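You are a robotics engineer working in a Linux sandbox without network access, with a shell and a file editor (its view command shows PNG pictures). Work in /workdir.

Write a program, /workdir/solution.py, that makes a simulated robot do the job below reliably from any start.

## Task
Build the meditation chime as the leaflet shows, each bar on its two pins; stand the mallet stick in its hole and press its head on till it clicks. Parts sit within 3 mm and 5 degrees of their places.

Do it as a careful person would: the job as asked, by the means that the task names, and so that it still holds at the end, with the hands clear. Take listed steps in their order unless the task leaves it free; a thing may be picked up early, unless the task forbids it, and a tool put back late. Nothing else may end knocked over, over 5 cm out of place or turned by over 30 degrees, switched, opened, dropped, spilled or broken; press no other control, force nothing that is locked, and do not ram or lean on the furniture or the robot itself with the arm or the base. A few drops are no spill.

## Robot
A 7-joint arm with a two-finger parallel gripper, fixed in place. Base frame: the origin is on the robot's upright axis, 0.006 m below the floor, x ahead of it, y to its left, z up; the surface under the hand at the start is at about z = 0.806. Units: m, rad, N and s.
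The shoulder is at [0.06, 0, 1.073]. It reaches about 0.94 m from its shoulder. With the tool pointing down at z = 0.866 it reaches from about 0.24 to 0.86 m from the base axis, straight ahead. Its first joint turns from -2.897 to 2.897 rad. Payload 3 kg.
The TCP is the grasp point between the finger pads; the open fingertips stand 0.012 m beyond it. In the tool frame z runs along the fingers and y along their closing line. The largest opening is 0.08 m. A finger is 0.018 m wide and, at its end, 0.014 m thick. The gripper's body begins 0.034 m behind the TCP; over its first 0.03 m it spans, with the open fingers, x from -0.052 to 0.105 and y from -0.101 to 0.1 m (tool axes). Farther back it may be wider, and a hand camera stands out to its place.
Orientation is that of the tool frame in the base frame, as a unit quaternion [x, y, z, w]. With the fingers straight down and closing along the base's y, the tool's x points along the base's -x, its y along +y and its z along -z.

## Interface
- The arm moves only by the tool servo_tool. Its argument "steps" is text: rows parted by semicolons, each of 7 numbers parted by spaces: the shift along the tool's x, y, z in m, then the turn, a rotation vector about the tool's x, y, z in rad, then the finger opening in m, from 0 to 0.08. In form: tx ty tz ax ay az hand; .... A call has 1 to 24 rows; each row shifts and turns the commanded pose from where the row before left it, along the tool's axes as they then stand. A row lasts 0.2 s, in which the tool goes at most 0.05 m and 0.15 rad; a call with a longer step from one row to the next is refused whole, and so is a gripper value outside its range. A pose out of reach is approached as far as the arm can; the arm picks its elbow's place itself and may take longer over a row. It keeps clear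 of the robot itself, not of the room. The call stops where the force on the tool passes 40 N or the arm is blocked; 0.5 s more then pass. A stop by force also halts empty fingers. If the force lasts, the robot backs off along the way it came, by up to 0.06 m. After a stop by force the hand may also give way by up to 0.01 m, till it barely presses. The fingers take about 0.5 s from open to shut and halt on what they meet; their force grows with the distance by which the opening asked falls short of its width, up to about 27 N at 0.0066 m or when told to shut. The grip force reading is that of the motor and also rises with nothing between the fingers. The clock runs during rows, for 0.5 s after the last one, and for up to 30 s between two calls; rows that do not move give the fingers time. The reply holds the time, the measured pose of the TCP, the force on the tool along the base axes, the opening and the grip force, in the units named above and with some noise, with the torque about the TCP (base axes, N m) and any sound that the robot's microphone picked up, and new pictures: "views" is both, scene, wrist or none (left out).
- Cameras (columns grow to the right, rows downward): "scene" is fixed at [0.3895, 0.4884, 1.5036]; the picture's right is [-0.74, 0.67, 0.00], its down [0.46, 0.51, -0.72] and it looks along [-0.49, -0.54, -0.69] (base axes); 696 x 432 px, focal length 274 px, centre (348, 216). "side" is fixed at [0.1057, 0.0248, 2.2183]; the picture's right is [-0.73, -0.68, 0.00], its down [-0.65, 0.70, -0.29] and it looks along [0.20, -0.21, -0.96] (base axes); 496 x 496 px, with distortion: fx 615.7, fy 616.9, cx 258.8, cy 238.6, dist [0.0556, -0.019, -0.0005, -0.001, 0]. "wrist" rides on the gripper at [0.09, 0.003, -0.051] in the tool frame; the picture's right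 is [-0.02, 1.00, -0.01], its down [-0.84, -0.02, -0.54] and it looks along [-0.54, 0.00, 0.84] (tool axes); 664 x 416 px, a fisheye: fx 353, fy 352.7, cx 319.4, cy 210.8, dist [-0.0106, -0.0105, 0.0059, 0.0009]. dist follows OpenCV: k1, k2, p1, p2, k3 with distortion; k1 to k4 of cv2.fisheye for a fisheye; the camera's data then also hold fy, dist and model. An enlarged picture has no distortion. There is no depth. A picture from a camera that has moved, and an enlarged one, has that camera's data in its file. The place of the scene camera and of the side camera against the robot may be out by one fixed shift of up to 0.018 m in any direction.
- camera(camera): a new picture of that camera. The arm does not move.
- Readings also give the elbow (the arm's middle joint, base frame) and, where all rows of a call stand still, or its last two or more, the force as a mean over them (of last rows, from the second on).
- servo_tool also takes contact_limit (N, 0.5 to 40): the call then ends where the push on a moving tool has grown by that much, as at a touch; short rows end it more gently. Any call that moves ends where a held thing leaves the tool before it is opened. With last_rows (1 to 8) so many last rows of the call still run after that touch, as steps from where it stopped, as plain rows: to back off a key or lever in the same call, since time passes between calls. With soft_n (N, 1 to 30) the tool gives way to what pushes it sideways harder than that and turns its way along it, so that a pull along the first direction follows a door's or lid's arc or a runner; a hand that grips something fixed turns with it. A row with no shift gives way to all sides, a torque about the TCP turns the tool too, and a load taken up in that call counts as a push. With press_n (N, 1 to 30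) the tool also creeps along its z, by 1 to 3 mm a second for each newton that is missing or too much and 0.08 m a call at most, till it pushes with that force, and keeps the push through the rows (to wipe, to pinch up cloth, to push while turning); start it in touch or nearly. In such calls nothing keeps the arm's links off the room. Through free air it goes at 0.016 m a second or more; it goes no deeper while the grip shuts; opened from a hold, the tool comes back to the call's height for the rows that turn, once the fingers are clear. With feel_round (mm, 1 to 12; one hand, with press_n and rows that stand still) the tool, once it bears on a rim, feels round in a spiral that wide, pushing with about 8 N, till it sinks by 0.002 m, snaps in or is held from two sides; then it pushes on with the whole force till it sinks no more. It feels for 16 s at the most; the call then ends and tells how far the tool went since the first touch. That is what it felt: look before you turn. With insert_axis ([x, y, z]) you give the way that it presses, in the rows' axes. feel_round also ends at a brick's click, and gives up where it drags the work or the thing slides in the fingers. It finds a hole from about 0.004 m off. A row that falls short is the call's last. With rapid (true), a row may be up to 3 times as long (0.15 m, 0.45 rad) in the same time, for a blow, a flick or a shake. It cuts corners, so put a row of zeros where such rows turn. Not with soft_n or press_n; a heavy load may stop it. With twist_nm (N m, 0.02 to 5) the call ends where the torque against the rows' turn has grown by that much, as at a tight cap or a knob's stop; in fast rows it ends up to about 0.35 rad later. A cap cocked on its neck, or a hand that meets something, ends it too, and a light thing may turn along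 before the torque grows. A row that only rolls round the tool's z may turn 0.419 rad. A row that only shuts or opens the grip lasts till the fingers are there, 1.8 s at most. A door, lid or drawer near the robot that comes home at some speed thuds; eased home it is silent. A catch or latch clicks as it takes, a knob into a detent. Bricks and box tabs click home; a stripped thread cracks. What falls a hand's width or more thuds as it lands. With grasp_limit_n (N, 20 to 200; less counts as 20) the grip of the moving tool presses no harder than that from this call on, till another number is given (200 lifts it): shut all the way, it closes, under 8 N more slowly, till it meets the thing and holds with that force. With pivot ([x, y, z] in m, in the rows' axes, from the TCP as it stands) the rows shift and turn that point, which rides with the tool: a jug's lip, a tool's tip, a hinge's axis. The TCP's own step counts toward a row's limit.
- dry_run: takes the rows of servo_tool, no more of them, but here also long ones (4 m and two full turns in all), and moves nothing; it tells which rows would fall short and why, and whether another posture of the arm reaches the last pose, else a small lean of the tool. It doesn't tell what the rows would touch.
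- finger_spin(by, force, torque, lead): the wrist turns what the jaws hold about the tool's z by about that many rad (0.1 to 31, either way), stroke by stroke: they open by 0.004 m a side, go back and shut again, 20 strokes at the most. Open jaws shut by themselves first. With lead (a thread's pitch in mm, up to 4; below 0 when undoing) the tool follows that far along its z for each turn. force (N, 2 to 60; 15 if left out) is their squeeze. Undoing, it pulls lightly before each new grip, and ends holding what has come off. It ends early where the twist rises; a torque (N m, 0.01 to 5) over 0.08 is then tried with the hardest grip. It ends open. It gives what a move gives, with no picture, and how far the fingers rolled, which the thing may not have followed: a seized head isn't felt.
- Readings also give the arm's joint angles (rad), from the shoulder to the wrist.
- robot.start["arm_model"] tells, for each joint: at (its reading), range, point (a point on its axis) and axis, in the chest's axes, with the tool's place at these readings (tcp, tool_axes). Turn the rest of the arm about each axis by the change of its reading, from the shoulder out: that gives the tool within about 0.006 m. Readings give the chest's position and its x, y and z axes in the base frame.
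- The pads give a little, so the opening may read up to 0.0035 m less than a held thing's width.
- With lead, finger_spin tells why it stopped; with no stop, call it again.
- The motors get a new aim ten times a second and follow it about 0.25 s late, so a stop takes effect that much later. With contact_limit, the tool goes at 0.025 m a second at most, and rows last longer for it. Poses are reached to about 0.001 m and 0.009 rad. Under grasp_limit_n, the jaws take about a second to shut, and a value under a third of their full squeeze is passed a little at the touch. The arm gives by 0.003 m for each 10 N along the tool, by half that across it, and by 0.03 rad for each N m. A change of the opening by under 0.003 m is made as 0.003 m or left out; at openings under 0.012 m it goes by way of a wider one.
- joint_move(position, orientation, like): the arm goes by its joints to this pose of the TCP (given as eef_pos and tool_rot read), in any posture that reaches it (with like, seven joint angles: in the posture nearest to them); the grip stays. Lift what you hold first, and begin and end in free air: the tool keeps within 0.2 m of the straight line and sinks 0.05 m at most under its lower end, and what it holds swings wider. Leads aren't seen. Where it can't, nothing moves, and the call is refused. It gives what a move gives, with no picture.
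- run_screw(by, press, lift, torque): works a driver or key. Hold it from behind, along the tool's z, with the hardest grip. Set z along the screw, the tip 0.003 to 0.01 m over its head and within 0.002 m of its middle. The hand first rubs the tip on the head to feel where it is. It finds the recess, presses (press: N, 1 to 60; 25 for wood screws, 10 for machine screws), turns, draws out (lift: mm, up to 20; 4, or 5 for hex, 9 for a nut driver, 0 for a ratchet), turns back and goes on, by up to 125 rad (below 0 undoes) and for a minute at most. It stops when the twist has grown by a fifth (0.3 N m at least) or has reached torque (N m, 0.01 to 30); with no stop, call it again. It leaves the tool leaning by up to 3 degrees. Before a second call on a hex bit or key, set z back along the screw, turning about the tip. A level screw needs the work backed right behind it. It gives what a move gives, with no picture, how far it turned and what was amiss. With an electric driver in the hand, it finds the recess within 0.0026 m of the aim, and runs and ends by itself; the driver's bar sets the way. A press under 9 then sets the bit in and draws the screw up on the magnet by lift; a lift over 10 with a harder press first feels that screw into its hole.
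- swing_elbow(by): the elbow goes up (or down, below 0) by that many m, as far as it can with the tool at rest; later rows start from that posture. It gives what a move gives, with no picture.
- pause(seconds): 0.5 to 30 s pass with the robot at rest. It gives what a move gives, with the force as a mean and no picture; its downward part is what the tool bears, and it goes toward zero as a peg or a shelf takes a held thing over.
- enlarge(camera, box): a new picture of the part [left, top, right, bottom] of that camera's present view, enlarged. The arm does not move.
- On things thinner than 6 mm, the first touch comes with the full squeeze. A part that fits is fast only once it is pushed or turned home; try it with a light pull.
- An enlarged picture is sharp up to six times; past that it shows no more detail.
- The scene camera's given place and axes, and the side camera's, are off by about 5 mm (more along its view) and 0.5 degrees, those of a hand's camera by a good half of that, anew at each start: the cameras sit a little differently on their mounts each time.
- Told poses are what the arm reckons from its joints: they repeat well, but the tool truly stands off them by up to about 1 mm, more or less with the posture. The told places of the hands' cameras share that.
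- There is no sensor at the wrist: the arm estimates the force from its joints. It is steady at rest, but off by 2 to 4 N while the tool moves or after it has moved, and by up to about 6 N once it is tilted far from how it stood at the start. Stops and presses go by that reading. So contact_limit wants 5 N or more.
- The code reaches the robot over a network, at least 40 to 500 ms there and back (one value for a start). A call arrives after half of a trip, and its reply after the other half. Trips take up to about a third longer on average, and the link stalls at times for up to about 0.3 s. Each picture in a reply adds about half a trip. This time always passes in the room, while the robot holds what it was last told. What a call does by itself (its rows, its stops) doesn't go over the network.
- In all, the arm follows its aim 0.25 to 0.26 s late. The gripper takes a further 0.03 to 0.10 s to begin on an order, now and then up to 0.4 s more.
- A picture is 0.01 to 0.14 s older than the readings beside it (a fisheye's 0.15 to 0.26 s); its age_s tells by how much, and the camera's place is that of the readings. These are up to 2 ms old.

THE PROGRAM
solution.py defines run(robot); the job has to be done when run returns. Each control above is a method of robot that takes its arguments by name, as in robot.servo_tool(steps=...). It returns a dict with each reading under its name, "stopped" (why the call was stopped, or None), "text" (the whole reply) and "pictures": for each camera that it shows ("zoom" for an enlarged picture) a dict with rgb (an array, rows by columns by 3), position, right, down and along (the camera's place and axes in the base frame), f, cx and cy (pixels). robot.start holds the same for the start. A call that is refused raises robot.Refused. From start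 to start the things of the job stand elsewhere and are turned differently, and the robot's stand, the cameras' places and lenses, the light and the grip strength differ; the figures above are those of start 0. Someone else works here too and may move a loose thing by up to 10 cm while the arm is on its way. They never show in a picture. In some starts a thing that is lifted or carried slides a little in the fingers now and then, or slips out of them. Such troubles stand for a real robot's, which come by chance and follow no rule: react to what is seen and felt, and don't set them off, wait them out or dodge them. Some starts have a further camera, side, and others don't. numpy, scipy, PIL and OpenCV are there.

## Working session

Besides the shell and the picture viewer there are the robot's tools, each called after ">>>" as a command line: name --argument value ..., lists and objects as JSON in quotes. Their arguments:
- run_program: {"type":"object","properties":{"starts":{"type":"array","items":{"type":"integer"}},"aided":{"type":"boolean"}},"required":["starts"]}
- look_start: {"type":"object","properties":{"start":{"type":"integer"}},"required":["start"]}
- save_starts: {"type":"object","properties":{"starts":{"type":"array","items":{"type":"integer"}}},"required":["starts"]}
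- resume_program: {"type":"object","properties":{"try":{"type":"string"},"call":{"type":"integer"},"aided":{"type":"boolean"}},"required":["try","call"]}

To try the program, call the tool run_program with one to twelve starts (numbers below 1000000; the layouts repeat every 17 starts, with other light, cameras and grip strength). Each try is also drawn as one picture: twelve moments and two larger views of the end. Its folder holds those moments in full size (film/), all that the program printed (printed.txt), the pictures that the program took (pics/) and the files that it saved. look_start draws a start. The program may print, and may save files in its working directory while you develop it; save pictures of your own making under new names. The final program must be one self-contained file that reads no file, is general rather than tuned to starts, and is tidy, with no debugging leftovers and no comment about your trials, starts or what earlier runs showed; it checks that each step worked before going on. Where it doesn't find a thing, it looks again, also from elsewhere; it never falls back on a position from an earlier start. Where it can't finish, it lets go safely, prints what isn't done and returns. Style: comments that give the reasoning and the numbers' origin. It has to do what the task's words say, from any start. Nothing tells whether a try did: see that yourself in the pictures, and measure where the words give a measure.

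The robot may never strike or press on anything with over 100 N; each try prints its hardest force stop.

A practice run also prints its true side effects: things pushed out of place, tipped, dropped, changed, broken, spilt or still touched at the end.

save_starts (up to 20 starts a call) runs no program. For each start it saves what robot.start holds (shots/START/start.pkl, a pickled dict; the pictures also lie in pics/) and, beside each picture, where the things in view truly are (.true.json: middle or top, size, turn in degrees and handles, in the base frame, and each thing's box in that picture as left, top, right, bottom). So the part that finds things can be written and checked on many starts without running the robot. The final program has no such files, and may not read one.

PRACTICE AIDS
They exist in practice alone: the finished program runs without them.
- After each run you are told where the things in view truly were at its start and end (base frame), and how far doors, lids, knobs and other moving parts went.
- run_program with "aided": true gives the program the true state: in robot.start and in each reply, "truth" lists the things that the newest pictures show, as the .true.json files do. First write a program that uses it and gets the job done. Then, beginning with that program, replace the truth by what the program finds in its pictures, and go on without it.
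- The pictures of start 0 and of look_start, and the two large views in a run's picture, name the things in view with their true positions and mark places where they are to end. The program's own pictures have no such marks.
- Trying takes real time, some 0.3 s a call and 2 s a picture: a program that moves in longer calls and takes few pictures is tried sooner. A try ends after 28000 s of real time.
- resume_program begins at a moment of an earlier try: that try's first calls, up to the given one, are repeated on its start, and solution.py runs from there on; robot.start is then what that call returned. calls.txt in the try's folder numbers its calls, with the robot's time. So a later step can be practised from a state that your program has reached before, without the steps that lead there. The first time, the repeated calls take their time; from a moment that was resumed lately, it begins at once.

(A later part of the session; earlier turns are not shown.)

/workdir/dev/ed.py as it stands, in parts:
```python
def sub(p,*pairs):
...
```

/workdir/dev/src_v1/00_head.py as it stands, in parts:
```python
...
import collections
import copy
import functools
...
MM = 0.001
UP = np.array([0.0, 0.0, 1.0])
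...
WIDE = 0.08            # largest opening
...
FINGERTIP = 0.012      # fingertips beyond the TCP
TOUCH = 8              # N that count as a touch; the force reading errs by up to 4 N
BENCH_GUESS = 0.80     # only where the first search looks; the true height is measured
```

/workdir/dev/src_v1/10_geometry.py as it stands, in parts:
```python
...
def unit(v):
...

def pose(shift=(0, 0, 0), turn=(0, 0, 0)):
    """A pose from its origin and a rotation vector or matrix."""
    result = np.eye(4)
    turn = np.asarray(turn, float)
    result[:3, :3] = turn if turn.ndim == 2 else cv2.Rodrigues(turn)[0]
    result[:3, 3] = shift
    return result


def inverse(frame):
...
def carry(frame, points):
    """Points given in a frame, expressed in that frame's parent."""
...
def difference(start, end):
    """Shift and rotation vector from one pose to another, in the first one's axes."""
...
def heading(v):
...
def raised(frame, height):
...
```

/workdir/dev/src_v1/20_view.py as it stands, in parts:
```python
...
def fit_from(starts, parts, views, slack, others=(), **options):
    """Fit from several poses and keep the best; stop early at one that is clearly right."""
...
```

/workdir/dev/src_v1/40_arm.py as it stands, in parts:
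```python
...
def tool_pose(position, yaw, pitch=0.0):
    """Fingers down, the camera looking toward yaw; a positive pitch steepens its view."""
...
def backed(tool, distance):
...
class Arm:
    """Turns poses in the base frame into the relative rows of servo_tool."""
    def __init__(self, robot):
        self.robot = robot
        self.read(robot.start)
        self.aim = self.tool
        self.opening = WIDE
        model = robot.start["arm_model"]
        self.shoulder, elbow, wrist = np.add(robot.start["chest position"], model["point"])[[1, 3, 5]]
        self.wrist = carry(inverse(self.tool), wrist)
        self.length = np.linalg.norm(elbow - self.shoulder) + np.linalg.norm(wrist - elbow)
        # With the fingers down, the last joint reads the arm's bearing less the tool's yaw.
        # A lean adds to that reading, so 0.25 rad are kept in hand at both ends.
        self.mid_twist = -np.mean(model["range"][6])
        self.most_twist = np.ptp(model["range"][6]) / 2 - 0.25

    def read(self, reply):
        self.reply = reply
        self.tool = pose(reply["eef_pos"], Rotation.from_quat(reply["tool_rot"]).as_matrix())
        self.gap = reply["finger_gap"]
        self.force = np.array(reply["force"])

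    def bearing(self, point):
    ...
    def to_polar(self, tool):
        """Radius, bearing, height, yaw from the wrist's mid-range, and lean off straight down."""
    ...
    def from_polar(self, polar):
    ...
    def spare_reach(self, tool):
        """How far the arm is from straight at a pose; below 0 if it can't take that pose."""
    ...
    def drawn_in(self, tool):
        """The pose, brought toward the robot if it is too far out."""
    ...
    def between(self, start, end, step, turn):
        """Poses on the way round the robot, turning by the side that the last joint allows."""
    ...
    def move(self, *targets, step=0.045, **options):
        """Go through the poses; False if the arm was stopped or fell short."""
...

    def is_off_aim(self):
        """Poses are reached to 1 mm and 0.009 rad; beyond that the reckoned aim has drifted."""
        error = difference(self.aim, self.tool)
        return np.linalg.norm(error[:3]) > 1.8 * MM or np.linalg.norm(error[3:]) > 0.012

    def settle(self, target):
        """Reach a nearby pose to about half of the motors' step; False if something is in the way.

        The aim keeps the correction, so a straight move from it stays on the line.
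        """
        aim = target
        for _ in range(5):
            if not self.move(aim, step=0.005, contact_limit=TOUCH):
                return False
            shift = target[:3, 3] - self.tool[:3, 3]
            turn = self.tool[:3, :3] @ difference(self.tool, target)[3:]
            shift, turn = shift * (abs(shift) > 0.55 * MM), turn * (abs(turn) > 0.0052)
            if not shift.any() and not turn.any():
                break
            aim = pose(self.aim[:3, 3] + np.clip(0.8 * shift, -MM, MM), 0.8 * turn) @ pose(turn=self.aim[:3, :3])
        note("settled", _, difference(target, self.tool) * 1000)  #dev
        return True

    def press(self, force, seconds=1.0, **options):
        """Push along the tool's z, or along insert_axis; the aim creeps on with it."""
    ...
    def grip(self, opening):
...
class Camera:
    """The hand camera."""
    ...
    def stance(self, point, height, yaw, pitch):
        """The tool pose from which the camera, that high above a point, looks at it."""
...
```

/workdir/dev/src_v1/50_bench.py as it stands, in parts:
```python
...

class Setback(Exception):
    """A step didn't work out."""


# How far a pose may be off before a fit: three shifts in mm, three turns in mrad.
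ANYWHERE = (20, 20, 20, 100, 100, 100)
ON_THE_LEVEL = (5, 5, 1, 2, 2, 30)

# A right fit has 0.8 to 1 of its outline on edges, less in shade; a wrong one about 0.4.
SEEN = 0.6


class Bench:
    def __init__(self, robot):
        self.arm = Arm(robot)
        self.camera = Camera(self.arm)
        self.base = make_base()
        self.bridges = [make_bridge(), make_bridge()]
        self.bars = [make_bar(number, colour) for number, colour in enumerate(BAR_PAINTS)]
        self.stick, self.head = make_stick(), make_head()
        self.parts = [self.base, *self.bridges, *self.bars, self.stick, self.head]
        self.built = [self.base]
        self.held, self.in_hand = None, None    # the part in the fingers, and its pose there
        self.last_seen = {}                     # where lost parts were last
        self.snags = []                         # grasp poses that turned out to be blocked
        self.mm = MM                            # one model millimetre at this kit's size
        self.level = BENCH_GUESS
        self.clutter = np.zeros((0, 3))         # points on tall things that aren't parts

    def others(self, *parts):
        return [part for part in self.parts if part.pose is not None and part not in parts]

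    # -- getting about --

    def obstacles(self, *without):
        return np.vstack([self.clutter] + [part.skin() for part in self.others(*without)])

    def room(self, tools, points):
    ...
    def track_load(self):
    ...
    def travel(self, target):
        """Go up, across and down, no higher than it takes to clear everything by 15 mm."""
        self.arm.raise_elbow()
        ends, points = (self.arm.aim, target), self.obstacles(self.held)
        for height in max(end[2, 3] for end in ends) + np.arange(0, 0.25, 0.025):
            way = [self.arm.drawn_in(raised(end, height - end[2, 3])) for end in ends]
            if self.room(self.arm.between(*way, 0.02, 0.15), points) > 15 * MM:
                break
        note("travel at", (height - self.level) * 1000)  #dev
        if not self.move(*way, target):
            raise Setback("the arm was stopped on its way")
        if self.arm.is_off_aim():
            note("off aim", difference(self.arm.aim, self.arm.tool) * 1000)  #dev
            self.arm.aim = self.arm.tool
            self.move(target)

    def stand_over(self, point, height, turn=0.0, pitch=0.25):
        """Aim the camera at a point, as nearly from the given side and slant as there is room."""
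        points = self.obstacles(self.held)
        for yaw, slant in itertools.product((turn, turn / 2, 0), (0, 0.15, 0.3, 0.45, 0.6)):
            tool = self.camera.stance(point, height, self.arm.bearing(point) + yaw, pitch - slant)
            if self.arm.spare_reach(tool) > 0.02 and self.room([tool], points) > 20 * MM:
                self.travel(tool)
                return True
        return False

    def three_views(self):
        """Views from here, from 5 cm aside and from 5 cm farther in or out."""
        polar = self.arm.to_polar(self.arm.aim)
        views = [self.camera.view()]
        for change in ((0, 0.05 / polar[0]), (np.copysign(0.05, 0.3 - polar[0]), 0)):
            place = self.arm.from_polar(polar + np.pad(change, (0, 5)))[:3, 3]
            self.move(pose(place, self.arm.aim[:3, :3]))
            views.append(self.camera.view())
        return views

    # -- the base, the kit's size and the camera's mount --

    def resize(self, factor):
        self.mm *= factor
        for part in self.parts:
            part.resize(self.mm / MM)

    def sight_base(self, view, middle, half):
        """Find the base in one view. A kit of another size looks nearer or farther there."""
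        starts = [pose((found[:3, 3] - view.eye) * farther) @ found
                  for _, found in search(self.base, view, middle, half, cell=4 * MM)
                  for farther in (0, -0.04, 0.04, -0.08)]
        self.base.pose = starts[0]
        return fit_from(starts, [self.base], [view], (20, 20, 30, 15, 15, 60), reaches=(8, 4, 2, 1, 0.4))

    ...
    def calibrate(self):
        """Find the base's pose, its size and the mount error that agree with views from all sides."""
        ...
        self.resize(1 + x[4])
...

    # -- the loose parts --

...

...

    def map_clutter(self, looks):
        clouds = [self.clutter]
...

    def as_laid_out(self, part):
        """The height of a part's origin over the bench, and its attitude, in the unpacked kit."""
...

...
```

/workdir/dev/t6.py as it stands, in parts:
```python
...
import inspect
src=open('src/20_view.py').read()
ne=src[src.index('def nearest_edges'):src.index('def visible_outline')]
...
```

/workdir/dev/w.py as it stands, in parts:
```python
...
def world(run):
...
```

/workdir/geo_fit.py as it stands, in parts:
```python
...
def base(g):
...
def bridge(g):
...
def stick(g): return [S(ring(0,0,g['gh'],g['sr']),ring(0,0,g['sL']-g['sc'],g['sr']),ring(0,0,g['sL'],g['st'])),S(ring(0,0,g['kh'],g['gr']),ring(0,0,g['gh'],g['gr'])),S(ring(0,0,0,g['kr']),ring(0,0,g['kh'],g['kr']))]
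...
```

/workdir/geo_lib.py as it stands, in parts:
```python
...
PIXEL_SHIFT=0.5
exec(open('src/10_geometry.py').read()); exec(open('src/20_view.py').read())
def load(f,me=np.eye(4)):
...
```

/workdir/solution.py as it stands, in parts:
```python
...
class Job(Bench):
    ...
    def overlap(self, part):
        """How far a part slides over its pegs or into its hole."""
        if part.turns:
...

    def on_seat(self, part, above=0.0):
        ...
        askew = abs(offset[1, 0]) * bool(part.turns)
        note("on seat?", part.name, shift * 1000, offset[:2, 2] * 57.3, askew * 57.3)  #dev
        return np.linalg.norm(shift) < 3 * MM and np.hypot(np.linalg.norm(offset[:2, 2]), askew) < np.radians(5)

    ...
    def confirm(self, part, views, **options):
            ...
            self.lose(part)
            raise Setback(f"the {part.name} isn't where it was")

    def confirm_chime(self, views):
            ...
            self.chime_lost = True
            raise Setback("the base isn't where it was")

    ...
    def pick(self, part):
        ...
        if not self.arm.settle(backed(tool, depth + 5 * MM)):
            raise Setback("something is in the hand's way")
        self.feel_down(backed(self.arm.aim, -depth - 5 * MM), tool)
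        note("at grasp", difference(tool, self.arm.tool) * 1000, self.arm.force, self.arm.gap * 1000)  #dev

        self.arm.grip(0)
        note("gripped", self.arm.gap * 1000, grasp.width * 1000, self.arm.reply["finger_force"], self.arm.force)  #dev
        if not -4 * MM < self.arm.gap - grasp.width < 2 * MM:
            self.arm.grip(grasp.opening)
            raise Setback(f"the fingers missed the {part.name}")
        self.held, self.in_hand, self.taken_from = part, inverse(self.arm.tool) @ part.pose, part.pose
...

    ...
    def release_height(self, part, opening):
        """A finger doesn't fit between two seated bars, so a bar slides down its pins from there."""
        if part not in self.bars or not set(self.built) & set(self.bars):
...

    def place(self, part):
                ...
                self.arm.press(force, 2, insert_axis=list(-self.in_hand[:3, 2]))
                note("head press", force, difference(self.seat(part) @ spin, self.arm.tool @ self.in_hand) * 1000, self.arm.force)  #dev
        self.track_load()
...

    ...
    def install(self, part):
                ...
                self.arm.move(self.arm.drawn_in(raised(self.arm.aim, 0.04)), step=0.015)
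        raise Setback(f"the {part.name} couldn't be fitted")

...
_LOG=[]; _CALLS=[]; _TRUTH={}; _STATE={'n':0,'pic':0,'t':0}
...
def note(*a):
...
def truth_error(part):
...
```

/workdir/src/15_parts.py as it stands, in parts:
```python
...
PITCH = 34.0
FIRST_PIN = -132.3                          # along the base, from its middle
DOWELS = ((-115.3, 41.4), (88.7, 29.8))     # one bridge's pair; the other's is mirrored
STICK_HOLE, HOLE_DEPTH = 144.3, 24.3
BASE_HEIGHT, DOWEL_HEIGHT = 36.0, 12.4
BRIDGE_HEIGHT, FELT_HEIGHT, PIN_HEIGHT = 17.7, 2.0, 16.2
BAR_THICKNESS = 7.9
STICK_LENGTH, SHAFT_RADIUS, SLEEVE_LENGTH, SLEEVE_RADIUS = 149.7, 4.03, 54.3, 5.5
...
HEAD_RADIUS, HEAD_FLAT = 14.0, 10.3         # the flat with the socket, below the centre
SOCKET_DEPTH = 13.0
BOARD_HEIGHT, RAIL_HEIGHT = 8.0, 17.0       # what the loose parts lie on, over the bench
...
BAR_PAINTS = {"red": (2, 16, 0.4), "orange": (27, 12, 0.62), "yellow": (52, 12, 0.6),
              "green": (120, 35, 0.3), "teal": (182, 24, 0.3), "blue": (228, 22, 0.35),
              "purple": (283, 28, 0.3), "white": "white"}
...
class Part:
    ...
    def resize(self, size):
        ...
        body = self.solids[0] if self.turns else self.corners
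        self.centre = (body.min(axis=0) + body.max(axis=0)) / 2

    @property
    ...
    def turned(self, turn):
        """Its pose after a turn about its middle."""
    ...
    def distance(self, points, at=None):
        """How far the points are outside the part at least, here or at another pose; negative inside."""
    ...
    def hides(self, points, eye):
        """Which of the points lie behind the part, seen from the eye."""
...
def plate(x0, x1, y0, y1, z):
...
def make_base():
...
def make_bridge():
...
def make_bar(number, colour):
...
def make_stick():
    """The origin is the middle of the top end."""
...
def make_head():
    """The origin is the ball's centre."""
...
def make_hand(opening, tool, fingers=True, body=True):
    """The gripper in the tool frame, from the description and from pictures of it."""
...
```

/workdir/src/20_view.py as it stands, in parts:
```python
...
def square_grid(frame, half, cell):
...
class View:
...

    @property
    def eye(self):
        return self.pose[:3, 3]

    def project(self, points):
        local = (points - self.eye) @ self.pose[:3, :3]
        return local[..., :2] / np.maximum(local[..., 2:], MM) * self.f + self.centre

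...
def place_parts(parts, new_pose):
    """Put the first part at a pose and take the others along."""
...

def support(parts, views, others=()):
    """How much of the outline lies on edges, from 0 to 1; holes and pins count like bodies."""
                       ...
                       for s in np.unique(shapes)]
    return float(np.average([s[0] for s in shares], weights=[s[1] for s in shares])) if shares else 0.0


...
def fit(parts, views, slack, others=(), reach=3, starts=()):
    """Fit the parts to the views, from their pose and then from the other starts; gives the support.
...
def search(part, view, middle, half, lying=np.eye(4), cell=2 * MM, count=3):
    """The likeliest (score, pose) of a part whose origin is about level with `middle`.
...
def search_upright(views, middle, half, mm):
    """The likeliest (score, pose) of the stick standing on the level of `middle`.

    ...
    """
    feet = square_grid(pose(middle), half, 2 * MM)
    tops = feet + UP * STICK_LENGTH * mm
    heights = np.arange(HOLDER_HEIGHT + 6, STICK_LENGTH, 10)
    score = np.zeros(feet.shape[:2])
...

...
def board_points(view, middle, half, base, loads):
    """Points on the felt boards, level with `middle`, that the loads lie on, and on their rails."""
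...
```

View /workdir/v/a.png

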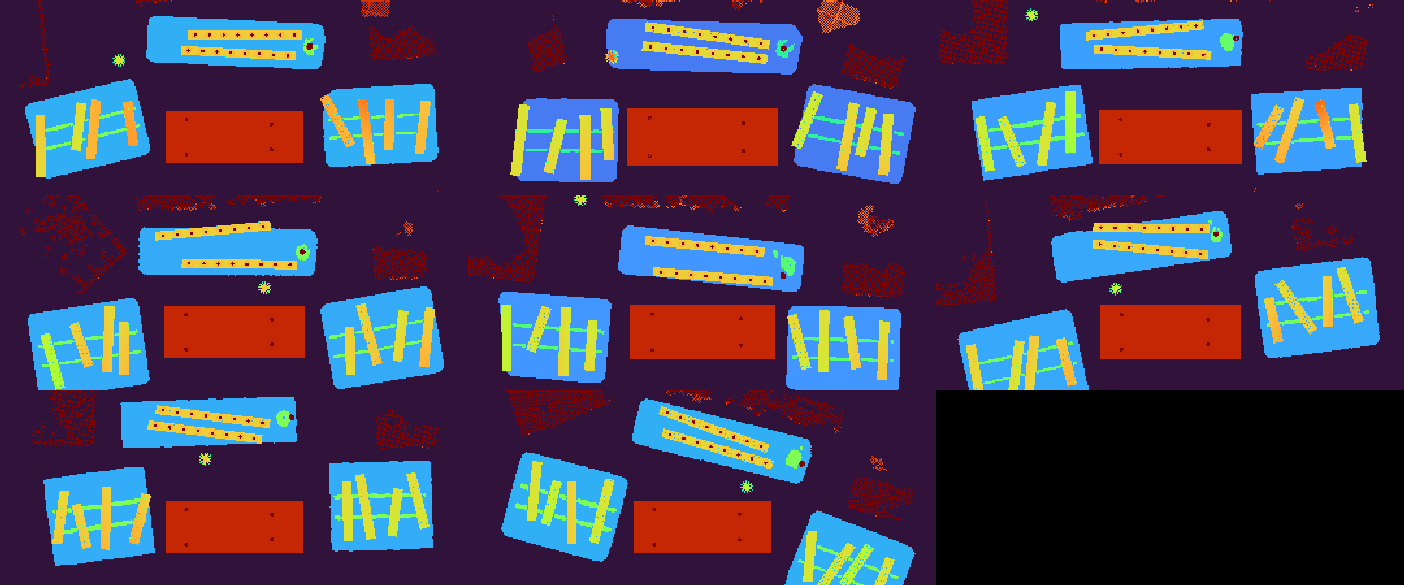

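```bash
cd /workdir && cat > src/60_grasp.py <<'EOF'
# ---------------------------------------------------------------------------
# Choosing a grasp. Costs are in points: 1 is about 4 mm off a bar's middle or 2 degrees
# of lean, 12 is a likely touch. The grasps of a part come cheapest first.
# ---------------------------------------------------------------------------

Grasp = collections.namedtuple("Grasp", "cost hold width opening")  # hold: the tool in the part's frame
Slide = collections.namedtuple("Slide", "touch way")                # the tool on the part, and its shift
HOPELESS = 60       # the cost of being some 3 mm inside something


def by_fingertips(tip, yaw, pitch=0.0):
    """The tool pose with the middle between the fingertips at a point."""
    return backed(tool_pose(tip, yaw, pitch), FINGERTIP)


def fingertips(opening, thickness=14.3):
    """The outer corners of the fingertips in the tool frame."""
    return plate(-9, 9, -opening / 2 / MM - thickness, opening / 2 / MM + thickness, 12) * MM


def withdrawn(tool, height):
    """The way out of a grasp: along the fingers for the first 2 cm, then straight up."""
    return raised(backed(tool, min(height, 0.02) / max(-tool[2, 2], 0.65)), max(height - 0.02, 0))


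def off_the_floor(hold, opening, part):
    """The hold, raised till the fingertips just clear what the part lies on."""
    lowest = carry(part.pose @ hold, fingertips(opening))[:, 2].min()
    return pose(part.pose[2, :3] * max(0, part.bottom + 0.7 * MM - lowest)) @ hold


def beam_grasps(part, depth):
    """Across a bar or a bridge, best at the middle, where its weight doesn't turn it."""
    slope = np.arctan2(part.pose[2, 1], part.pose[2, 2])
    quarters = round(slope / (np.pi / 2))
    length, width, height = part.extent[[0, 2, 1] if quarters % 2 else [0, 1, 2]]
    body = pose(part.centre, (-quarters * np.pi / 2, 0, 0))
    # The pads turn a part square only from a small roll; one that leans is also tried level.
    rolls = np.array([0, 1, -1, 2, -2]) * min(height / width, 1) / 6.5
    level = quarters * np.pi / 2 - slope
    rolls = np.r_[rolls, level + rolls[:3]] if abs(level) > rolls.max() else rolls
    # The spare opening, and how far off the middle: a finger may have to pass close to one side.
    plays = ((14, 0), (8, 0), (5, 0), (10, 3), (10, -3), (10, 4), (10, -4))
    options = itertools.product(both_ways(0.125, 0.25, 0.4), (0, np.pi), both_ways(0.15, 0.3, 0.5, 0.75), rolls, plays)
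    costed = [(abs(along) * length / MM / 4 + 30 * abs(pitch) + 45 * abs(roll) + 12 / (play / 2 - abs(aside)),
               along, yaw, pitch, roll, play, aside) for along, yaw, pitch, roll, (play, aside) in options]
    for cost, along, yaw, pitch, roll, play, aside in sorted(costed):
        opening = width + play * MM + abs(roll) * depth
        tip = (along * length, aside * MM, height / 2 - depth - abs(roll) * width / 2)
        hold = off_the_floor(body @ pose(turn=(roll, 0, 0)) @ by_fingertips(tip, yaw, pitch), opening, part)
        bite = height / 2 - carry(inverse(body) @ hold, fingertips(width, 0))[:, 2]
        if min(bite[:2].max(), bite[2:].max()) > depth / 2:
            yield Grasp(cost, hold, width, opening)


def point_grasps(part, point, width, yaws, plays):
    """With a point of the part where the pads' grooves cross, 8 mm from their tips.

    The hand stays nearly level along its closing line and leans by 0.85 rad at most.
    """
    options = itertools.product(yaws, np.arange(-31, 32) * 0.1, plays)
    for cost, yaw, pitch, play in sorted((30 * abs(pitch) + 16 / play, yaw, pitch, play) for yaw, pitch, play in options):
        hold = backed(by_fingertips(point, yaw, pitch), -8 * MM)
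        _, across, down = part.pose[2, :3] @ hold[:3, :3]
        if abs(across) < 0.15 and -down > np.cos(0.85):
            yield Grasp(cost, off_the_floor(hold, width + play * MM, part), width, width + play * MM)


class Planner:
    """Weighs tool poses by the room for the hand there and by the arm's reach."""

    def __init__(self, bench, part):
        self.bench, self.arm, self.part = bench, bench.arm, part
        self.skins = np.vstack([bench.boards] + [other.skin() for other in bench.others(part)])
        self.body = make_hand(0, None, fingers=False)
        self.fingers = functools.lru_cache(None)(lambda opening: make_hand(opening, None, body=False))

    def strain(self, tool):
        """The cost of a nearly straight arm, which is inexact, of a far turn, and of a pose like a blocked one."""
        spare = self.arm.spare_reach(tool)
        turn = self.arm.to_polar(tool)[3] - self.arm.to_polar(self.arm.aim)[3]
        unlike = [np.linalg.norm(difference(snag, tool) * (50, 50, 50, 3, 3, 1)) for snag in self.bench.snags]
        return np.inf if spare < 0 else max(0, 30 - spare / MM) / 2 + abs(turn) / 4 + 12 * np.exp(-np.square(unlike)).sum()

    def cost(self, tool, opening, limit=np.inf):
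        """The strain, and the cost of coming close to things on the way in; counted only up to a limit."""
        cost = self.strain(tool)
        # The bench is known to 2 mm, but unmapped things up to 25 mm high may lie on it.
        lowest = carry(tool, self.body.corners)[:, 2].min()
        cost += np.maximum(0, np.array([25, 5]) - (lowest - self.bench.level) / MM) @ (0.4, 10)
        if cost >= limit:
            return cost
        apart = abs(self.skins[:, 0] - tool[0, 3]), abs(self.skins[:, 1] - tool[1, 3])
        tall = self.skins[(np.maximum(*apart) < 0.17) & (self.skins[:, 2] > lowest - 0.01)]
        close, clutter = self.skins[np.maximum(*apart) < 0.06], self.bench.clutter
        # Modelled parts are known to 1 or 2 mm, the clutter's points to 5 mm or so.
        for piece, points, wanted in ((self.fingers(opening), close, 2), (self.body, tall, 6),
                                      (self.body, clutter, 14), (self.fingers(opening), clutter, 8)):
            if cost < limit:
                gap = min(piece.distance(points, withdrawn(tool, up)).min(initial=1) for up in (0, 0.02, 0.06)) / MM
                cost += max(0, wanted - gap) * 12 / wanted + 12 * max(0, -gap)
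        return cost

    def rubbing(self, at):
        """The cost of the part itself running into things at a pose."""
        return 4 * max(0, -self.part.distance(np.vstack([self.skins, self.bench.clutter]), at).min() / MM)

    def best_grasp(self, at, grasps, least):
        best = None
        for grasp in itertools.takewhile(lambda grasp: grasp.cost < least, grasps):
            tool = at @ grasp.hold
            cost = grasp.cost + self.cost(tool, grasp.opening, least - grasp.cost)
            if cost < least:
                # The last look before the grasp shouldn't be barred by the chime.
                eye = (withdrawn(tool, 0.03) @ self.bench.camera.mount)[:3, 3]
                cost += 6 * any(other.hides(carry(at, [self.part.centre]), eye)[0] for other in self.bench.built)
            if cost < least:
                least, best = cost, grasp
        return least, best

    def best_slide(self, way, least):
        """How to set the shut fingertips on the part to draw it along that way."""
        part, best = self.part, None
        steps = [pose(way * share) for share in np.linspace(0, 1, int(np.linalg.norm(way) / 0.03) + 2)]
        rubbing = max(self.rubbing(step @ part.pose) for step in steps) - self.rubbing(part.pose)
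        # Turned a quarter, the tips wouldn't fit between a bridge's pins.
        yaws = np.arange(0, 6, np.pi / 2 if part in self.bench.bars else np.pi) + heading(part.pose[:3, 0])
        for pitch, aside, yaw in itertools.product(both_ways(0.3), both_ways(4), yaws):
            touch = by_fingertips(part.top + part.pose[:3, 1] * (1, 1, 0) * aside * MM, yaw, pitch)
            cost = rubbing + 20 * abs(pitch) + abs(aside) / 4
            if cost < least and cost + self.cost(touch, 0, least - cost) < least:
                cost += max(self.cost(step @ touch, 0, least - cost) for step in steps)
                if cost < least:
                    least, best = cost, Slide(touch, way)
        return least, best

    def plan(self, grasps):
        """The cheapest grasp, and the slide that has to make room for it first, if any."""
        part, slide = self.part, None
        grasps, spares = itertools.tee(grasps)
        least, best = self.best_grasp(part.pose, grasps, np.inf)
        plain = [grasp for grasp in itertools.takewhile(lambda grasp: grasp.cost < min(least, 30), spares)
                 if np.isclose(grasp.opening - grasp.width, 14 * MM)]
        shifts = itertools.product(both_ways(25, 50, 75, 100, 130), both_ways(6, 10, 15, 25, 40))
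        for effort, along, aside in sorted((6 + abs(along) / 6 + abs(aside) / 4, along, aside) for along, aside in shifts)[1:]:
            way = carry(pose(turn=(0, 0, heading(part.pose[:3, 0]))), (along * MM, aside * MM, 0))
            # The bench ends not far in front of the base.
            if part.turns and effort < least and way @ self.bench.behind() > -30 * MM:
                cost, grasp = self.best_grasp(pose(way) @ part.pose, plain, least - effort)
                extra, found = self.best_slide(way, least - effort - cost) if grasp else (0, None)
                if found:
                    least, best, slide = effort + cost + extra, grasp, found
        if best is None:
            raise Setback(f"the {part.name} is out of reach")
        note("plan", least, best.cost, best.hold[:3, 3] * 1000, best.hold[:3, 2] * 57.3, self.arm.to_polar(part.pose @ best.hold)[3] * 57.3, best.opening * 1000, *(("DRAG", slide.way @ part.pose[:3, :3] * 1000) if slide else ()))  #dev
        return best, slide


EOF
python3 - <<'EOF'
exec(open('dev/ed.py').read())
sub('10_geometry.py','''def pose(shift''','''def both_ways(*sizes):
    return [0] + [sign * size for size in sizes for sign in (1, -1)]


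def pose(shift''')
sub('15_parts.py','''        self.centre = (body.min(axis=0) + body.max(axis=0)) / 2
''','''        self.centre, self.extent = (body.min(axis=0) + body.max(axis=0)) / 2, np.ptp(body, axis=0)
''','''    @property
    def bottom(self):''','''    @property
    def top(self):
        """The point over its middle that is level with the highest edge there."""
        return self.middle + UP * (abs(self.pose[2, 1:3]) @ self.extent[1:] / 2)

    @property
    def bottom(self):''')
sub('20_view.py','def support(parts, views, others=()):','def support(parts, views, others=(), if_hidden=0.0):','if shares else 0.0','if shares else if_hidden')
between('50_bench.py','class Setback','    def others(','''class Setback(Exception):
    """A step didn't work out."""


class Blocked(Setback):
    """The hand didn't get where it was going."""


# How far a pose may be off before a fit: three shifts in mm, three turns in mrad.
ON_THE_LEVEL = (5, 5, 1, 2, 2, 30)
AS_IT_LAY = (5, 5, 4, 20, 20, 50)
ANYHOW = (15, 15, 15, 300, 300, 100)

# A right fit has 0.8 to 1 of its outline on edges, less in shade; a wrong one about 0.4.
SEEN = 0.6


class Bench:
    def __init__(self, robot):
        self.arm = Arm(robot)
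        self.camera = Camera(self.arm)
        self.base = make_base()
        self.bridges = [make_bridge(), make_bridge()]
        self.bars = [make_bar(number, colour) for number, colour in enumerate(BAR_PAINTS)]
        self.stick, self.head = make_stick(), make_head()
        self.parts = [self.base, *self.bridges, *self.bars, self.stick, self.head]
        self.built = [self.base]
        self.held, self.in_hand = None, None            # the part in the fingers, and its pose there
        self.lost_at = collections.defaultdict(list)    # where parts went missing
        self.snags = []                                 # tool poses that turned out to be blocked
        self.bump_height = 0.0                          # the highest that the hand has met something unmapped
        self.mm = MM                                    # one model millimetre at this kit's size
        self.level = BENCH_GUESS
        self.clutter = np.zeros((0, 3))                 # points on tall things that aren't parts
        self.boards = np.zeros((0, 3))                  # points on the boards and rails

''')
sub('50_bench.py','''        for height in max(end[2, 3] for end in ends) + np.arange''','''        for height in max(self.bump_height + 0.05, *(end[2, 3] for end in ends)) + np.arange''',
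'''            raise Setback("the arm was stopped on its way")
        if self.arm.is_off_aim():
            note("off aim", difference(self.arm.aim, self.arm.tool) * 1000)  #dev
            self.arm.aim = self.arm.tool
            self.move(target)
''','''            if self.arm.reply["stopped"]:
                self.bump_height = max(self.bump_height, self.arm.tool[2, 3])
            raise Blocked("the arm was stopped on its way")
        self.arm.correct_aim()
''',
'''        for yaw, slant in itertools.product((turn, turn / 2, 0), (0, 0.15, 0.3, 0.45, 0.6)):
            tool = self.camera.stance(point, height, ''','''        for higher, yaw, slant in itertools.product((0, 0.06, 0.12), (turn, turn / 2, 0), (0, 0.15, 0.3, 0.45, 0.6)):
            tool = self.camera.stance(point, height + higher, ''',
'''    # -- the base, the kit''','''    def views_round(self, part):
        """Close views from two sides; together they fix its height and tilt, which one view can't."""
        share = 1.0 if part.turns else 0.6
        return [self.camera.view(part.middle, share) for turn in (-0.9, 0.9)
                if self.stand_over(part.middle, 0.19, turn, -0.15)]

    # -- the base, the kit''',
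'''        self.base.pose = starts[0]
        return fit_from(starts, [self.base], [view], (20, 20, 30, 15, 15, 60), reaches=(8, 4, 2, 1, 0.4))''',
'''        self.base.pose = starts[0]
        return fit([self.base], [view], (20, 20, 30, 15, 15, 60), reach=8, starts=starts[1:])''')
between('50_bench.py','    # -- the loose parts --','    def map_clutter','''    def seek_base(self):
        """Find the base again after it has been moved, with all that is built on it."""
        known, others = self.base.pose, self.others(*self.built)
        for turn in (0, 1.5, -1.5):
            if self.stand_over(known[:3, 3], 0.36, turn):
                view = self.camera.view()
                # Bars may hide the marks that tell its two ends apart.
                starts = [found @ pose(turn=(0, 0, half_turn)) for half_turn in (0, np.pi)
                          for _, found in search(self.base, view, known[:3, 3], 0.3, cell=3 * MM)]
                if fit(self.built, [view], ON_THE_LEVEL, others, 8, starts) > 0.7:
                    return
                place_parts(self.built, known)
        raise Setback("the base wasn't found")

    # -- the loose parts --

    def behind(self):
        """The direction across the base, away from the robot and the bench's front edge."""
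        across = self.base.pose[:3, 1]
        return across * np.sign((self.base.place - self.arm.shoulder) @ across)

    def stations(self):
        """Places to look at: the parts are laid out up to 0.45 m beside the base and 0.3 m behind it."""
        return [carry(self.base.pose, (x, 0, -BASE_HEIGHT * self.mm)) + y * self.behind()
                for x, y in ((0.33, 0.0), (0.2, 0.17), (-0.05, 0.19), (-0.3, 0.2), (-0.33, -0.02))]

    def survey(self):
        self.calibrate()
        looks = [(station, self.three_views()) for station in self.stations() if self.stand_over(station, 0.36)]
        for part in (*self.bars, *self.bridges, self.stick, self.head):
            self.spot(part, looks)
        self.map_clutter(looks)
        self.map_boards(looks)

    def map_boards(self, looks):
        loads = self.others(self.base, self.stick, self.head)
        cloud = np.vstack([board_points(views[0], station + UP * BOARD_HEIGHT * self.mm, 0.28, self.base, loads)
                           for station, views in looks])
        # Set 3 mm low, the points don't count against fingertips that stop just over them.
        self.boards = cloud[np.unique((cloud / (4 * MM)).round(), axis=0, return_index=True)[1]] - UP * 3 * MM

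''')
between('50_bench.py','    def as_laid_out',None,'''    def rests(self, part, fallen):
        """The heights over the bench and the attitudes at which to search for a part's origin."""
        floors = [RAIL_HEIGHT if part in self.bars else BOARD_HEIGHT if part in self.bridges else BOARD_HEIGHT / 2]
        attitudes = [np.eye(4)]
        if fallen:
            floors = [BOARD_HEIGHT / 2, RAIL_HEIGHT, BASE_HEIGHT, BASE_HEIGHT + BRIDGE_HEIGHT + BAR_THICKNESS]
            attitudes += [pose(turn=(np.pi / 2, 0, 0))] * (part is not self.head)
        return [(floor * self.mm - carry(lying, part.corners)[:, 2].min(), lying)
                for floor, lying in itertools.product(floors, attitudes)]

    def leanings(self, part):
        """Poses from which to fit a part that may lean on something."""
        if part is self.head or part is self.stick and part.pose[2, 2] > 0.9:
            return []
        length = np.eye(3)[part.extent.argmax()]
        across = unit(np.cross(part.pose[2, :3], length))
        return [part.turned(pitch * across) @ inverse(part.pose) @ part.turned(roll * length)
                for pitch in both_ways(0.22, 0.45) for roll in both_ways(*[0.5] * bool(part.turns))][1:]

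    def lose(self, part):
        self.lost_at[part].append(part.middle)
        part.pose = None

    def seek(self, part):
        """Look for a lost part round where it was last, then all over the bench."""
        self.arm.opening = WIDE
        last = (self.lost_at[part] or [self.base.place])[-1]
        for place in sorted((last, self.base.place, *self.stations()), key=lambda place: np.linalg.norm(place - last)):
            station = np.r_[place[:2], self.level]
            if not self.stand_over(station, 0.3):
                continue
            views = self.three_views()
            # Whatever moved this part may have moved its neighbours.
            moved = [other for other in self.others(*self.built) if np.linalg.norm(other.middle - station) < 0.15
                     and support([other], views, self.others(other), if_hidden=1.0) < 0.4]
            for other in moved:
                self.lose(other)
            for sought in (*moved, part):
                if not self.spot(sought, [(station, views)], least=1.25):
                    self.spot(sought, [(station, views)], fallen=True)
            if part.pose is not None:
                return
        raise Setback(f"the {part.name} wasn't found")

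    def matches(self, part, looks, fallen):
        for (station, views), (height, lying) in itertools.product(looks, self.rests(part, fallen)):
            middle = np.r_[station[:2], self.level + height]
            if part is self.stick and lying[2, 2] > 0.9:
                found = search_upright(views, middle, 0.2, self.mm)
            else:
                found = search(part, views[0], middle, 0.28, lying, count=3 if part.turns else 8)
            yield from ((score, at, views) for score, at in found)

    def spot(self, part, looks, fallen=False, least=1.0):
        """Set the part's pose to its best match in the looks; False if none is good enough.

        Support and half the score add up to 1.1 to 1.4 for the right thing, to 0.9 for look-alikes.
        """
        others, best = self.others(part), None
        matches = [match for match in self.matches(part, looks, fallen)
                   if all(other.distance(carry(match[1], [part.centre]))[0] > 0 for other in others)]
        for score, part.pose, views in sorted(matches, key=lambda match: -match[0])[:8 if fallen else 5]:
            if fallen:
                seen = fit([part], views, self.allowed(part, ANYHOW), others, 8, self.leanings(part))
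            else:
                seen = fit([part], views, self.allowed(part, np.multiply(AS_IT_LAY, 2)), others)
            note("   ", part.name, score, seen, carry(inverse(self.base.pose), part.middle) * 1000, part.pose[2, :3] * 10)  #dev
            # A part's picture in the leaflet fits only if it is sunk into the bench.
            if seen + score / 2 > least and part.bottom > self.level - 6 * MM:
                least, best = seen + score / 2, part.pose
                if seen > 0.95:
                    break
        part.pose = best
        note("spotted", part.name, least, best is not None and truth_error(part))  #dev
        return best is not None

    def allowed(self, part, slack):
        """A ball's outline doesn't show its turns."""
        return (*slack[:3], 0.1, 0.1, 0.1) if part is self.head else slack


''')
sub('20_view.py','''the stick standing on the level of `middle`.''','''the standing stick, its top about level with `middle`.''',
'''    feet = square_grid(pose(middle), half, 2 * MM)
    tops = feet + UP * STICK_LENGTH * mm
''','''    tops = square_grid(pose(middle), half, 2 * MM)
    feet = tops - UP * STICK_LENGTH * mm
''')
between('40_arm.py','    def is_off_aim','    def settle','''    def correct_aim(self):
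        """In free air poses are reached to 1 mm and 0.009 rad; beyond that the reckoned aim has drifted."""
        target, error = self.aim, difference(self.aim, self.tool)
        if np.linalg.norm(error[:3]) > 1.8 * MM or np.linalg.norm(error[3:]) > 0.012:
            note("off aim", error * 1000)  #dev
            self.aim = self.tool
            self.move(target)

''')
sub('40_arm.py','''        self.robot = robot
''','''        self.robot = robot
        self.sounds = ""
''','''        self.force = np.array(reply["force"])
''','''        self.force = np.array(reply["force"])  #dev
        self.sounds += str(reply.get("heard", ""))
''')
EOF
cat > src/70_job.py <<'EOF'
# ---------------------------------------------------------------------------
# The job
# ---------------------------------------------------------------------------

# Where to aim, in mm along the tool's x and y, at each try to seat a part. The second try
# only measures anew. Pegs and holes catch from 1.5 mm off, and the camera knows x least.
NUDGES = ((0, 0), (0, 0), (1.8, 0), (-1.8, 0), (0, 1.5), (0, -1.5), (3.6, 0), (-3.6, 0))
MOST_STEPS = 24     # looks, picks and placings for one part, before it is given up


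class Job(Bench):
    def __init__(self, robot):
        super().__init__(robot)
        self.goal = self.arm.tool   # the tool pose that the present step is after
        self.base_moved = False
        self.clearings = {}         # where the bridges lay: level felt to set a part down on
        self.stick_views = []

    # -- where things belong --

    def seat(self, part):
        if part in self.bridges:
            first, last = np.array(DOWELS) * (1, 2 * self.bridges.index(part) - 1)
            place, yaw = (*(first + last) / 2, BRIDGE_HEIGHT), heading(last - first)
        elif part in self.bars:
            along = FIRST_PIN + PITCH * self.bars.index(part)
            place, yaw = (along, 0, BRIDGE_HEIGHT + FELT_HEIGHT + BAR_THICKNESS), np.pi / 2
        elif part is self.stick:
            place, yaw = (STICK_HOLE, 0, STICK_LENGTH - HOLE_DEPTH), 0
        else:
            return self.stick.pose @ pose(UP * (HEAD_FLAT - SOCKET_DEPTH) * self.mm)
        return self.base.pose @ pose(np.array(place) * self.mm, (0, 0, yaw))

    def overlap(self, part):
        """How far a part slides over its pegs or into its hole."""
        if part.turns:
            return (DOWEL_HEIGHT if part in self.bridges else PIN_HEIGHT - FELT_HEIGHT) * self.mm
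        return (HOLE_DEPTH if part is self.stick else SOCKET_DEPTH) * self.mm

    def off_seat(self, part):
        """How far the part's middle is from its place, and by what angle it is out."""
        offset = inverse(self.seat(part)) @ part.pose
        shift = carry(offset, part.centre) - part.centre
        tilt, askew = np.linalg.norm(offset[:2, 2]) * (part is not self.head), offset[1, 0] * bool(part.turns)
        return shift, np.hypot(tilt, askew)

    def on_seat(self, part, mm=3, degrees=5):
        """By default, within what the task allows."""
        shift, angle = self.off_seat(part)
        mm == 3 and note("on seat?", part.name, shift * 1000, angle * 57.3)  #dev
        return np.linalg.norm(shift) < mm * MM and angle < np.radians(degrees)

    # -- measuring --

    def refit(self, part, views, slack=AS_IT_LAY, **options):
        before = part.pose  #dev
        seen = fit([part], views, self.allowed(part, slack), self.others(part), **options)
        note("refit", part.name, seen, difference(before, part.pose) * 1000, truth_error(part))  #dev
        return seen

    def confirm(self, part, views, **options):
        """Refine a loose part's pose; the newest view mustn't show that it is gone."""
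        seen = self.refit(part, views, **options)
        if min(seen, support([part], views[-1:], self.others(part), if_hidden=1.0)) < SEEN:
            self.lose(part)
            raise Setback(f"the {part.name} isn't where it was")

    def confirm_chime(self, views):
        before, others = self.base.pose, self.others(*self.built)
        fit(self.built, views, ON_THE_LEVEL, others)
        # Close over the base, the load hides and shades much of it.
        seen = support(self.built, views[-1:], others, if_hidden=1.0)
        note("chime", seen, difference(before, self.base.pose) * 1000, truth_error(self.base))  #dev
        if seen < 0.45:
            place_parts(self.built, before)
            self.base_moved = True
            raise Setback("the base isn't where it was")

    def measure_load(self, view):
        """Find where the held part sits in the fingers, in which it may have slid or turned."""
        part, tool = self.held, self.arm.tool
        # The pads' groove centres the stick, which the camera sees too nearly end-on to tell.
        slack = (3, 1, 2, 20, 50, 10) if part.turns else (0.3, 0.3, 3, 30, 30, 1)
        slides = itertools.product(both_ways(0.1, 0.25), (0, 5 * MM), both_ways(*[5 * MM] * bool(part.turns)))
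        starts = [tool @ pose((x, 0, z), (0, turn, 0)) @ self.in_hand for turn, z, x in slides][1:]
        starts += [part.turned((roll, 0, 0)) for roll in (0.4, -0.4, np.pi / 2) if part in self.bars]
        seen = self.refit(part, [view], slack)
        if seen < 0.8:
            part.pose = tool @ self.in_hand
            seen = self.refit(part, [view], slack, reach=5, starts=starts)
        if seen > SEEN:
            self.in_hand = inverse(tool) @ part.pose
        part.pose = tool @ self.in_hand
        note("in hand", self.in_hand[:3, 3] * 1000, self.in_hand[:3, 2] * 1000)  #dev
        return seen > SEEN

    # -- picking up --

    def grasps(self, part):
        round_about = heading(part.pose[2, :2]) + np.arange(24) * np.pi / 12
        if part is self.stick:
            # By the top end, which then shows above the pads and still ends 20 mm short of the palm.
            return point_grasps(part, (0, 0, -18 * MM), 2 * SHAFT_RADIUS * self.mm, round_about[::2], (30, 12))
        if part is self.head:
            return point_grasps(part, (0, 0, 0), 2 * HEAD_RADIUS * self.mm, round_about, (16, 8))
        if part in self.bars:
            # Held deeper, a bar would be off its pins when the fingers stop over its neighbour.
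            return beam_grasps(part, 7.3 * self.mm)
        if part.pose[2, 2] > 0.7:
            return beam_grasps(part, 15 * self.mm)
        # On its side, a bridge is taken by its two middle pins: the hand can lean far only about that line.
        return point_grasps(part, UP * 15 * self.mm, (PITCH + 3.8) * self.mm, (np.pi / 2, -np.pi / 2), (10,))

    def pick(self, part):
        """Take the part and lift it, or only make room for that."""
        self.arm.opening = WIDE
        views = []
        if part is self.stick or self.lost_at[part]:
            views = self.views_round(part)
            self.confirm(part, views, slack=ANYHOW, reach=5, starts=self.leanings(part))
        grasp, _ = Planner(self, part).plan(self.grasps(part))
        self.goal = part.pose @ grasp.hold
        self.travel(self.arm.drawn_in(withdrawn(self.goal, 0.1)))
        views.append(self.camera.view())
        self.confirm(part, views, reach=5)

        grasp, slide = Planner(self, part).plan(self.grasps(part))
        if slide:
            self.slide(*slide)
            part.pose = pose(slide.way) @ part.pose
            return
        self.goal, self.arm.opening = part.pose @ grasp.hold, grasp.opening
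        skin = part.skin()
        top = skin[np.linalg.norm(skin[:, :2] - self.goal[:2, 3], axis=1) < 0.03, 2].max()
        depth = top - carry(self.goal, fingertips(grasp.opening))[:, 2].min()
        self.travel(self.arm.drawn_in(withdrawn(self.goal, 0.08)))
        if not self.move(withdrawn(self.goal, depth + 10 * MM), step=0.005, contact_limit=TOUCH):
            raise Blocked("something is in the hand's way")
        views.append(self.camera.view())
        self.confirm(part, views)
        self.goal = part.pose @ grasp.hold
        self.feel_down(withdrawn(self.goal, depth + 5 * MM))
        self.take(part, grasp)

    def feel_down(self, hover):
        """Go from the hover to the goal; the tips may meet what the part lies on a little early."""
        if self.arm.settle(hover):
            self.arm.shift((self.goal - hover)[:3, 3], step=0.003, contact_limit=TOUCH)
        note("at grasp", difference(self.goal, self.arm.tool) * 1000, self.arm.force, self.arm.gap * 1000)  #dev
        if np.linalg.norm((self.goal - self.arm.tool)[:3, 3]) > 3.5 * MM:
            raise Blocked("something is in the hand's way")

    def take(self, part, grasp):
        self.arm.grip(0)
        note("gripped", self.arm.gap * 1000, grasp.width * 1000, self.arm.reply["finger_force"], self.arm.force)  #dev
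        if not -4 * MM < self.arm.gap - grasp.width < 3 * MM:
            self.arm.grip(grasp.opening)
            raise Blocked(f"the fingers missed the {part.name}")
        if part in self.bridges:
            self.clearings.setdefault(part, pose((*part.middle[:2], part.bottom), (0, 0, heading(part.pose[:3, 0]))))
        self.held, self.in_hand = part, self.squared_up(part)
        # The head may lie close under the end of a bar; the stick has to leave its holder straight.
        way_out = [withdrawn(self.arm.aim, up) if part is self.head else raised(self.arm.aim, up) for up in (0.02, 0.035)]
        self.move(*map(self.arm.drawn_in, way_out), step=0.01)

    def squared_up(self, part):
        """Its pose in the fingers: the closing pads centre a part and turn it parallel to themselves."""
        in_hand = inverse(self.arm.tool) @ part.pose
        axes, closing, grooves = in_hand[:3, :3], np.array([0, 1, 0]), UP * 4 * MM
        if part.turns:
            side = axes[:, abs(axes[1]).argmax()]
            turn = np.cross(side * np.sign(side[1]), closing)
        else:
            turn = np.cross(closing, axes[:, 2]) * axes[1, 2] * (part is self.stick)
        in_hand = pose(grooves, turn) @ pose(-grooves) @ in_hand
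        return pose(-carry(in_hand, part.centre) * closing) @ in_hand

    def slide(self, touch, way, force=6):
        """Set the shut fingertips on a part and draw it along under them."""
        self.goal, self.arm.opening = touch, 0
        self.travel(raised(touch, 0.03))
        touched = not self.move(raised(touch, -8 * MM), step=0.003, contact_limit=TOUCH)
        note("touch", touched, (self.arm.tool - touch)[:3, 3] * 1000, way * 1000)  #dev
        if self.arm.tool[2, 3] > touch[2, 3] + 7 * MM:
            raise Blocked("something is in the hand's way")
        if not touched or force > TOUCH:
            self.arm.press(force, 2)
        self.arm.shift(way, step=0.002, press_n=min(force, TOUCH))
        self.arm.shift(UP * 0.03)
        self.arm.opening = WIDE
        self.move(self.arm.drawn_in(raised(self.arm.aim, 0.07)))

    # -- putting down --

    def spins(self, count):
        return [pose(turn=(0, 0, angle)) for angle in np.linspace(0, 2 * np.pi, count, endpoint=False)]

    def release_height(self, part, opening):
        """A finger doesn't fit between two seated bars, so a bar slides down its pins from there."""
        if part not in self.bars or not set(self.built) & set(self.bars):
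            return 0.0
        return 2 * MM - carry(inverse(self.in_hand), fingertips(opening))[:, 2].min()

    def place(self, part):
        """Lower the held part onto its seat and let go; False if it won't go on as it is held."""
        planner, overlap, views = Planner(self, part), self.overlap(part), []
        opening = self.arm.gap + (5 if part.turns else 16) * MM

        def tool_for(height, spin):
            return self.seat(part) @ pose(UP * height) @ spin @ inverse(self.in_hand)

        def cost(spin):
            # A bar has to be on its pins, past their points, before the fingers open.
            above = self.release_height(part, opening)
            unfit = above > overlap - 2 * MM or part.turns and abs(self.in_hand[1, 1]) < np.cos(0.25)
            return np.inf if unfit else planner.cost(tool_for(above + MM, spin), opening)

        def look():
            views[1:] = [self.camera.view()]
            measured = self.measure_load(views[-1])
            self.confirm_chime(views)
            if part is self.head:
                self.refit(self.stick, views + self.stick_views)
            return measured

        spin = min(self.spins(part.turns or 12), key=cost)
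        note("place cost", cost(spin))  #dev
        if cost(spin) > HOPELESS:
            return False
        self.goal = tool_for(0, spin)
        self.travel(self.arm.drawn_in(pose(self.first_look(part)) @ tool_for(overlap, spin)))
        if not look():
            return False
        for nudge in NUDGES:
            self.move(tool_for(overlap + 0.025, spin), tool_for(overlap + 0.008, spin), step=0.02)
            self.arm.correct_aim()
            if not look() or cost(spin) > HOPELESS:
                return False
            nudge = pose(turn=(0, 0, heading(self.arm.tool[:3, 1]) + np.pi / 2))[:3, :2] @ nudge * MM
            if self.arm.settle(pose(nudge) @ tool_for(overlap + 0.004, spin)):
                above = self.release_height(part, opening)
                self.lower(part, overlap + 0.004 - above)
                if look() and self.is_on(part, above):
                    self.let_go(opening)
                    part.pose = self.seat(part)
                    return True
            self.move(raised(self.arm.aim, overlap), step=0.01)
        return False

    def first_look(self, part):
        """Where the load waits, from over its seat, so that it doesn't hide the pegs."""
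        if part in self.bridges:
            return (self.base.place - self.seat(part)[:3, 3]) * (1, 1, 0) + UP * 0.07
        if part in self.bars:
            return UP * 0.035 - 0.025 * self.base.pose[:3, 0]
        return UP * 0.05

    def lower(self, part, distance):
        down = -self.seat(part)[:3, 2]
        # What can be set right down is lowered till it touches.
        farther = 12 * MM if not part.turns else 2 * MM if distance > self.overlap(part) else 0
        self.arm.sounds = ""
        self.move(pose(down * (distance + farther)) @ self.arm.aim, step=0.002, contact_limit=TOUCH)
        note("lowered", self.off_seat(part)[0] * 1000, self.arm.force)  #dev
        # A push fit takes 5 to 25 N. Only a light push is given while the stick isn't yet in the socket.
        for force in (12, 20, 30, 30) * (part is self.head):
            if not self.has_clicked() and (force == 12 or self.is_on(part)):
                self.arm.press(force, 2, insert_axis=(down @ self.arm.tool[:3, :3]).tolist())
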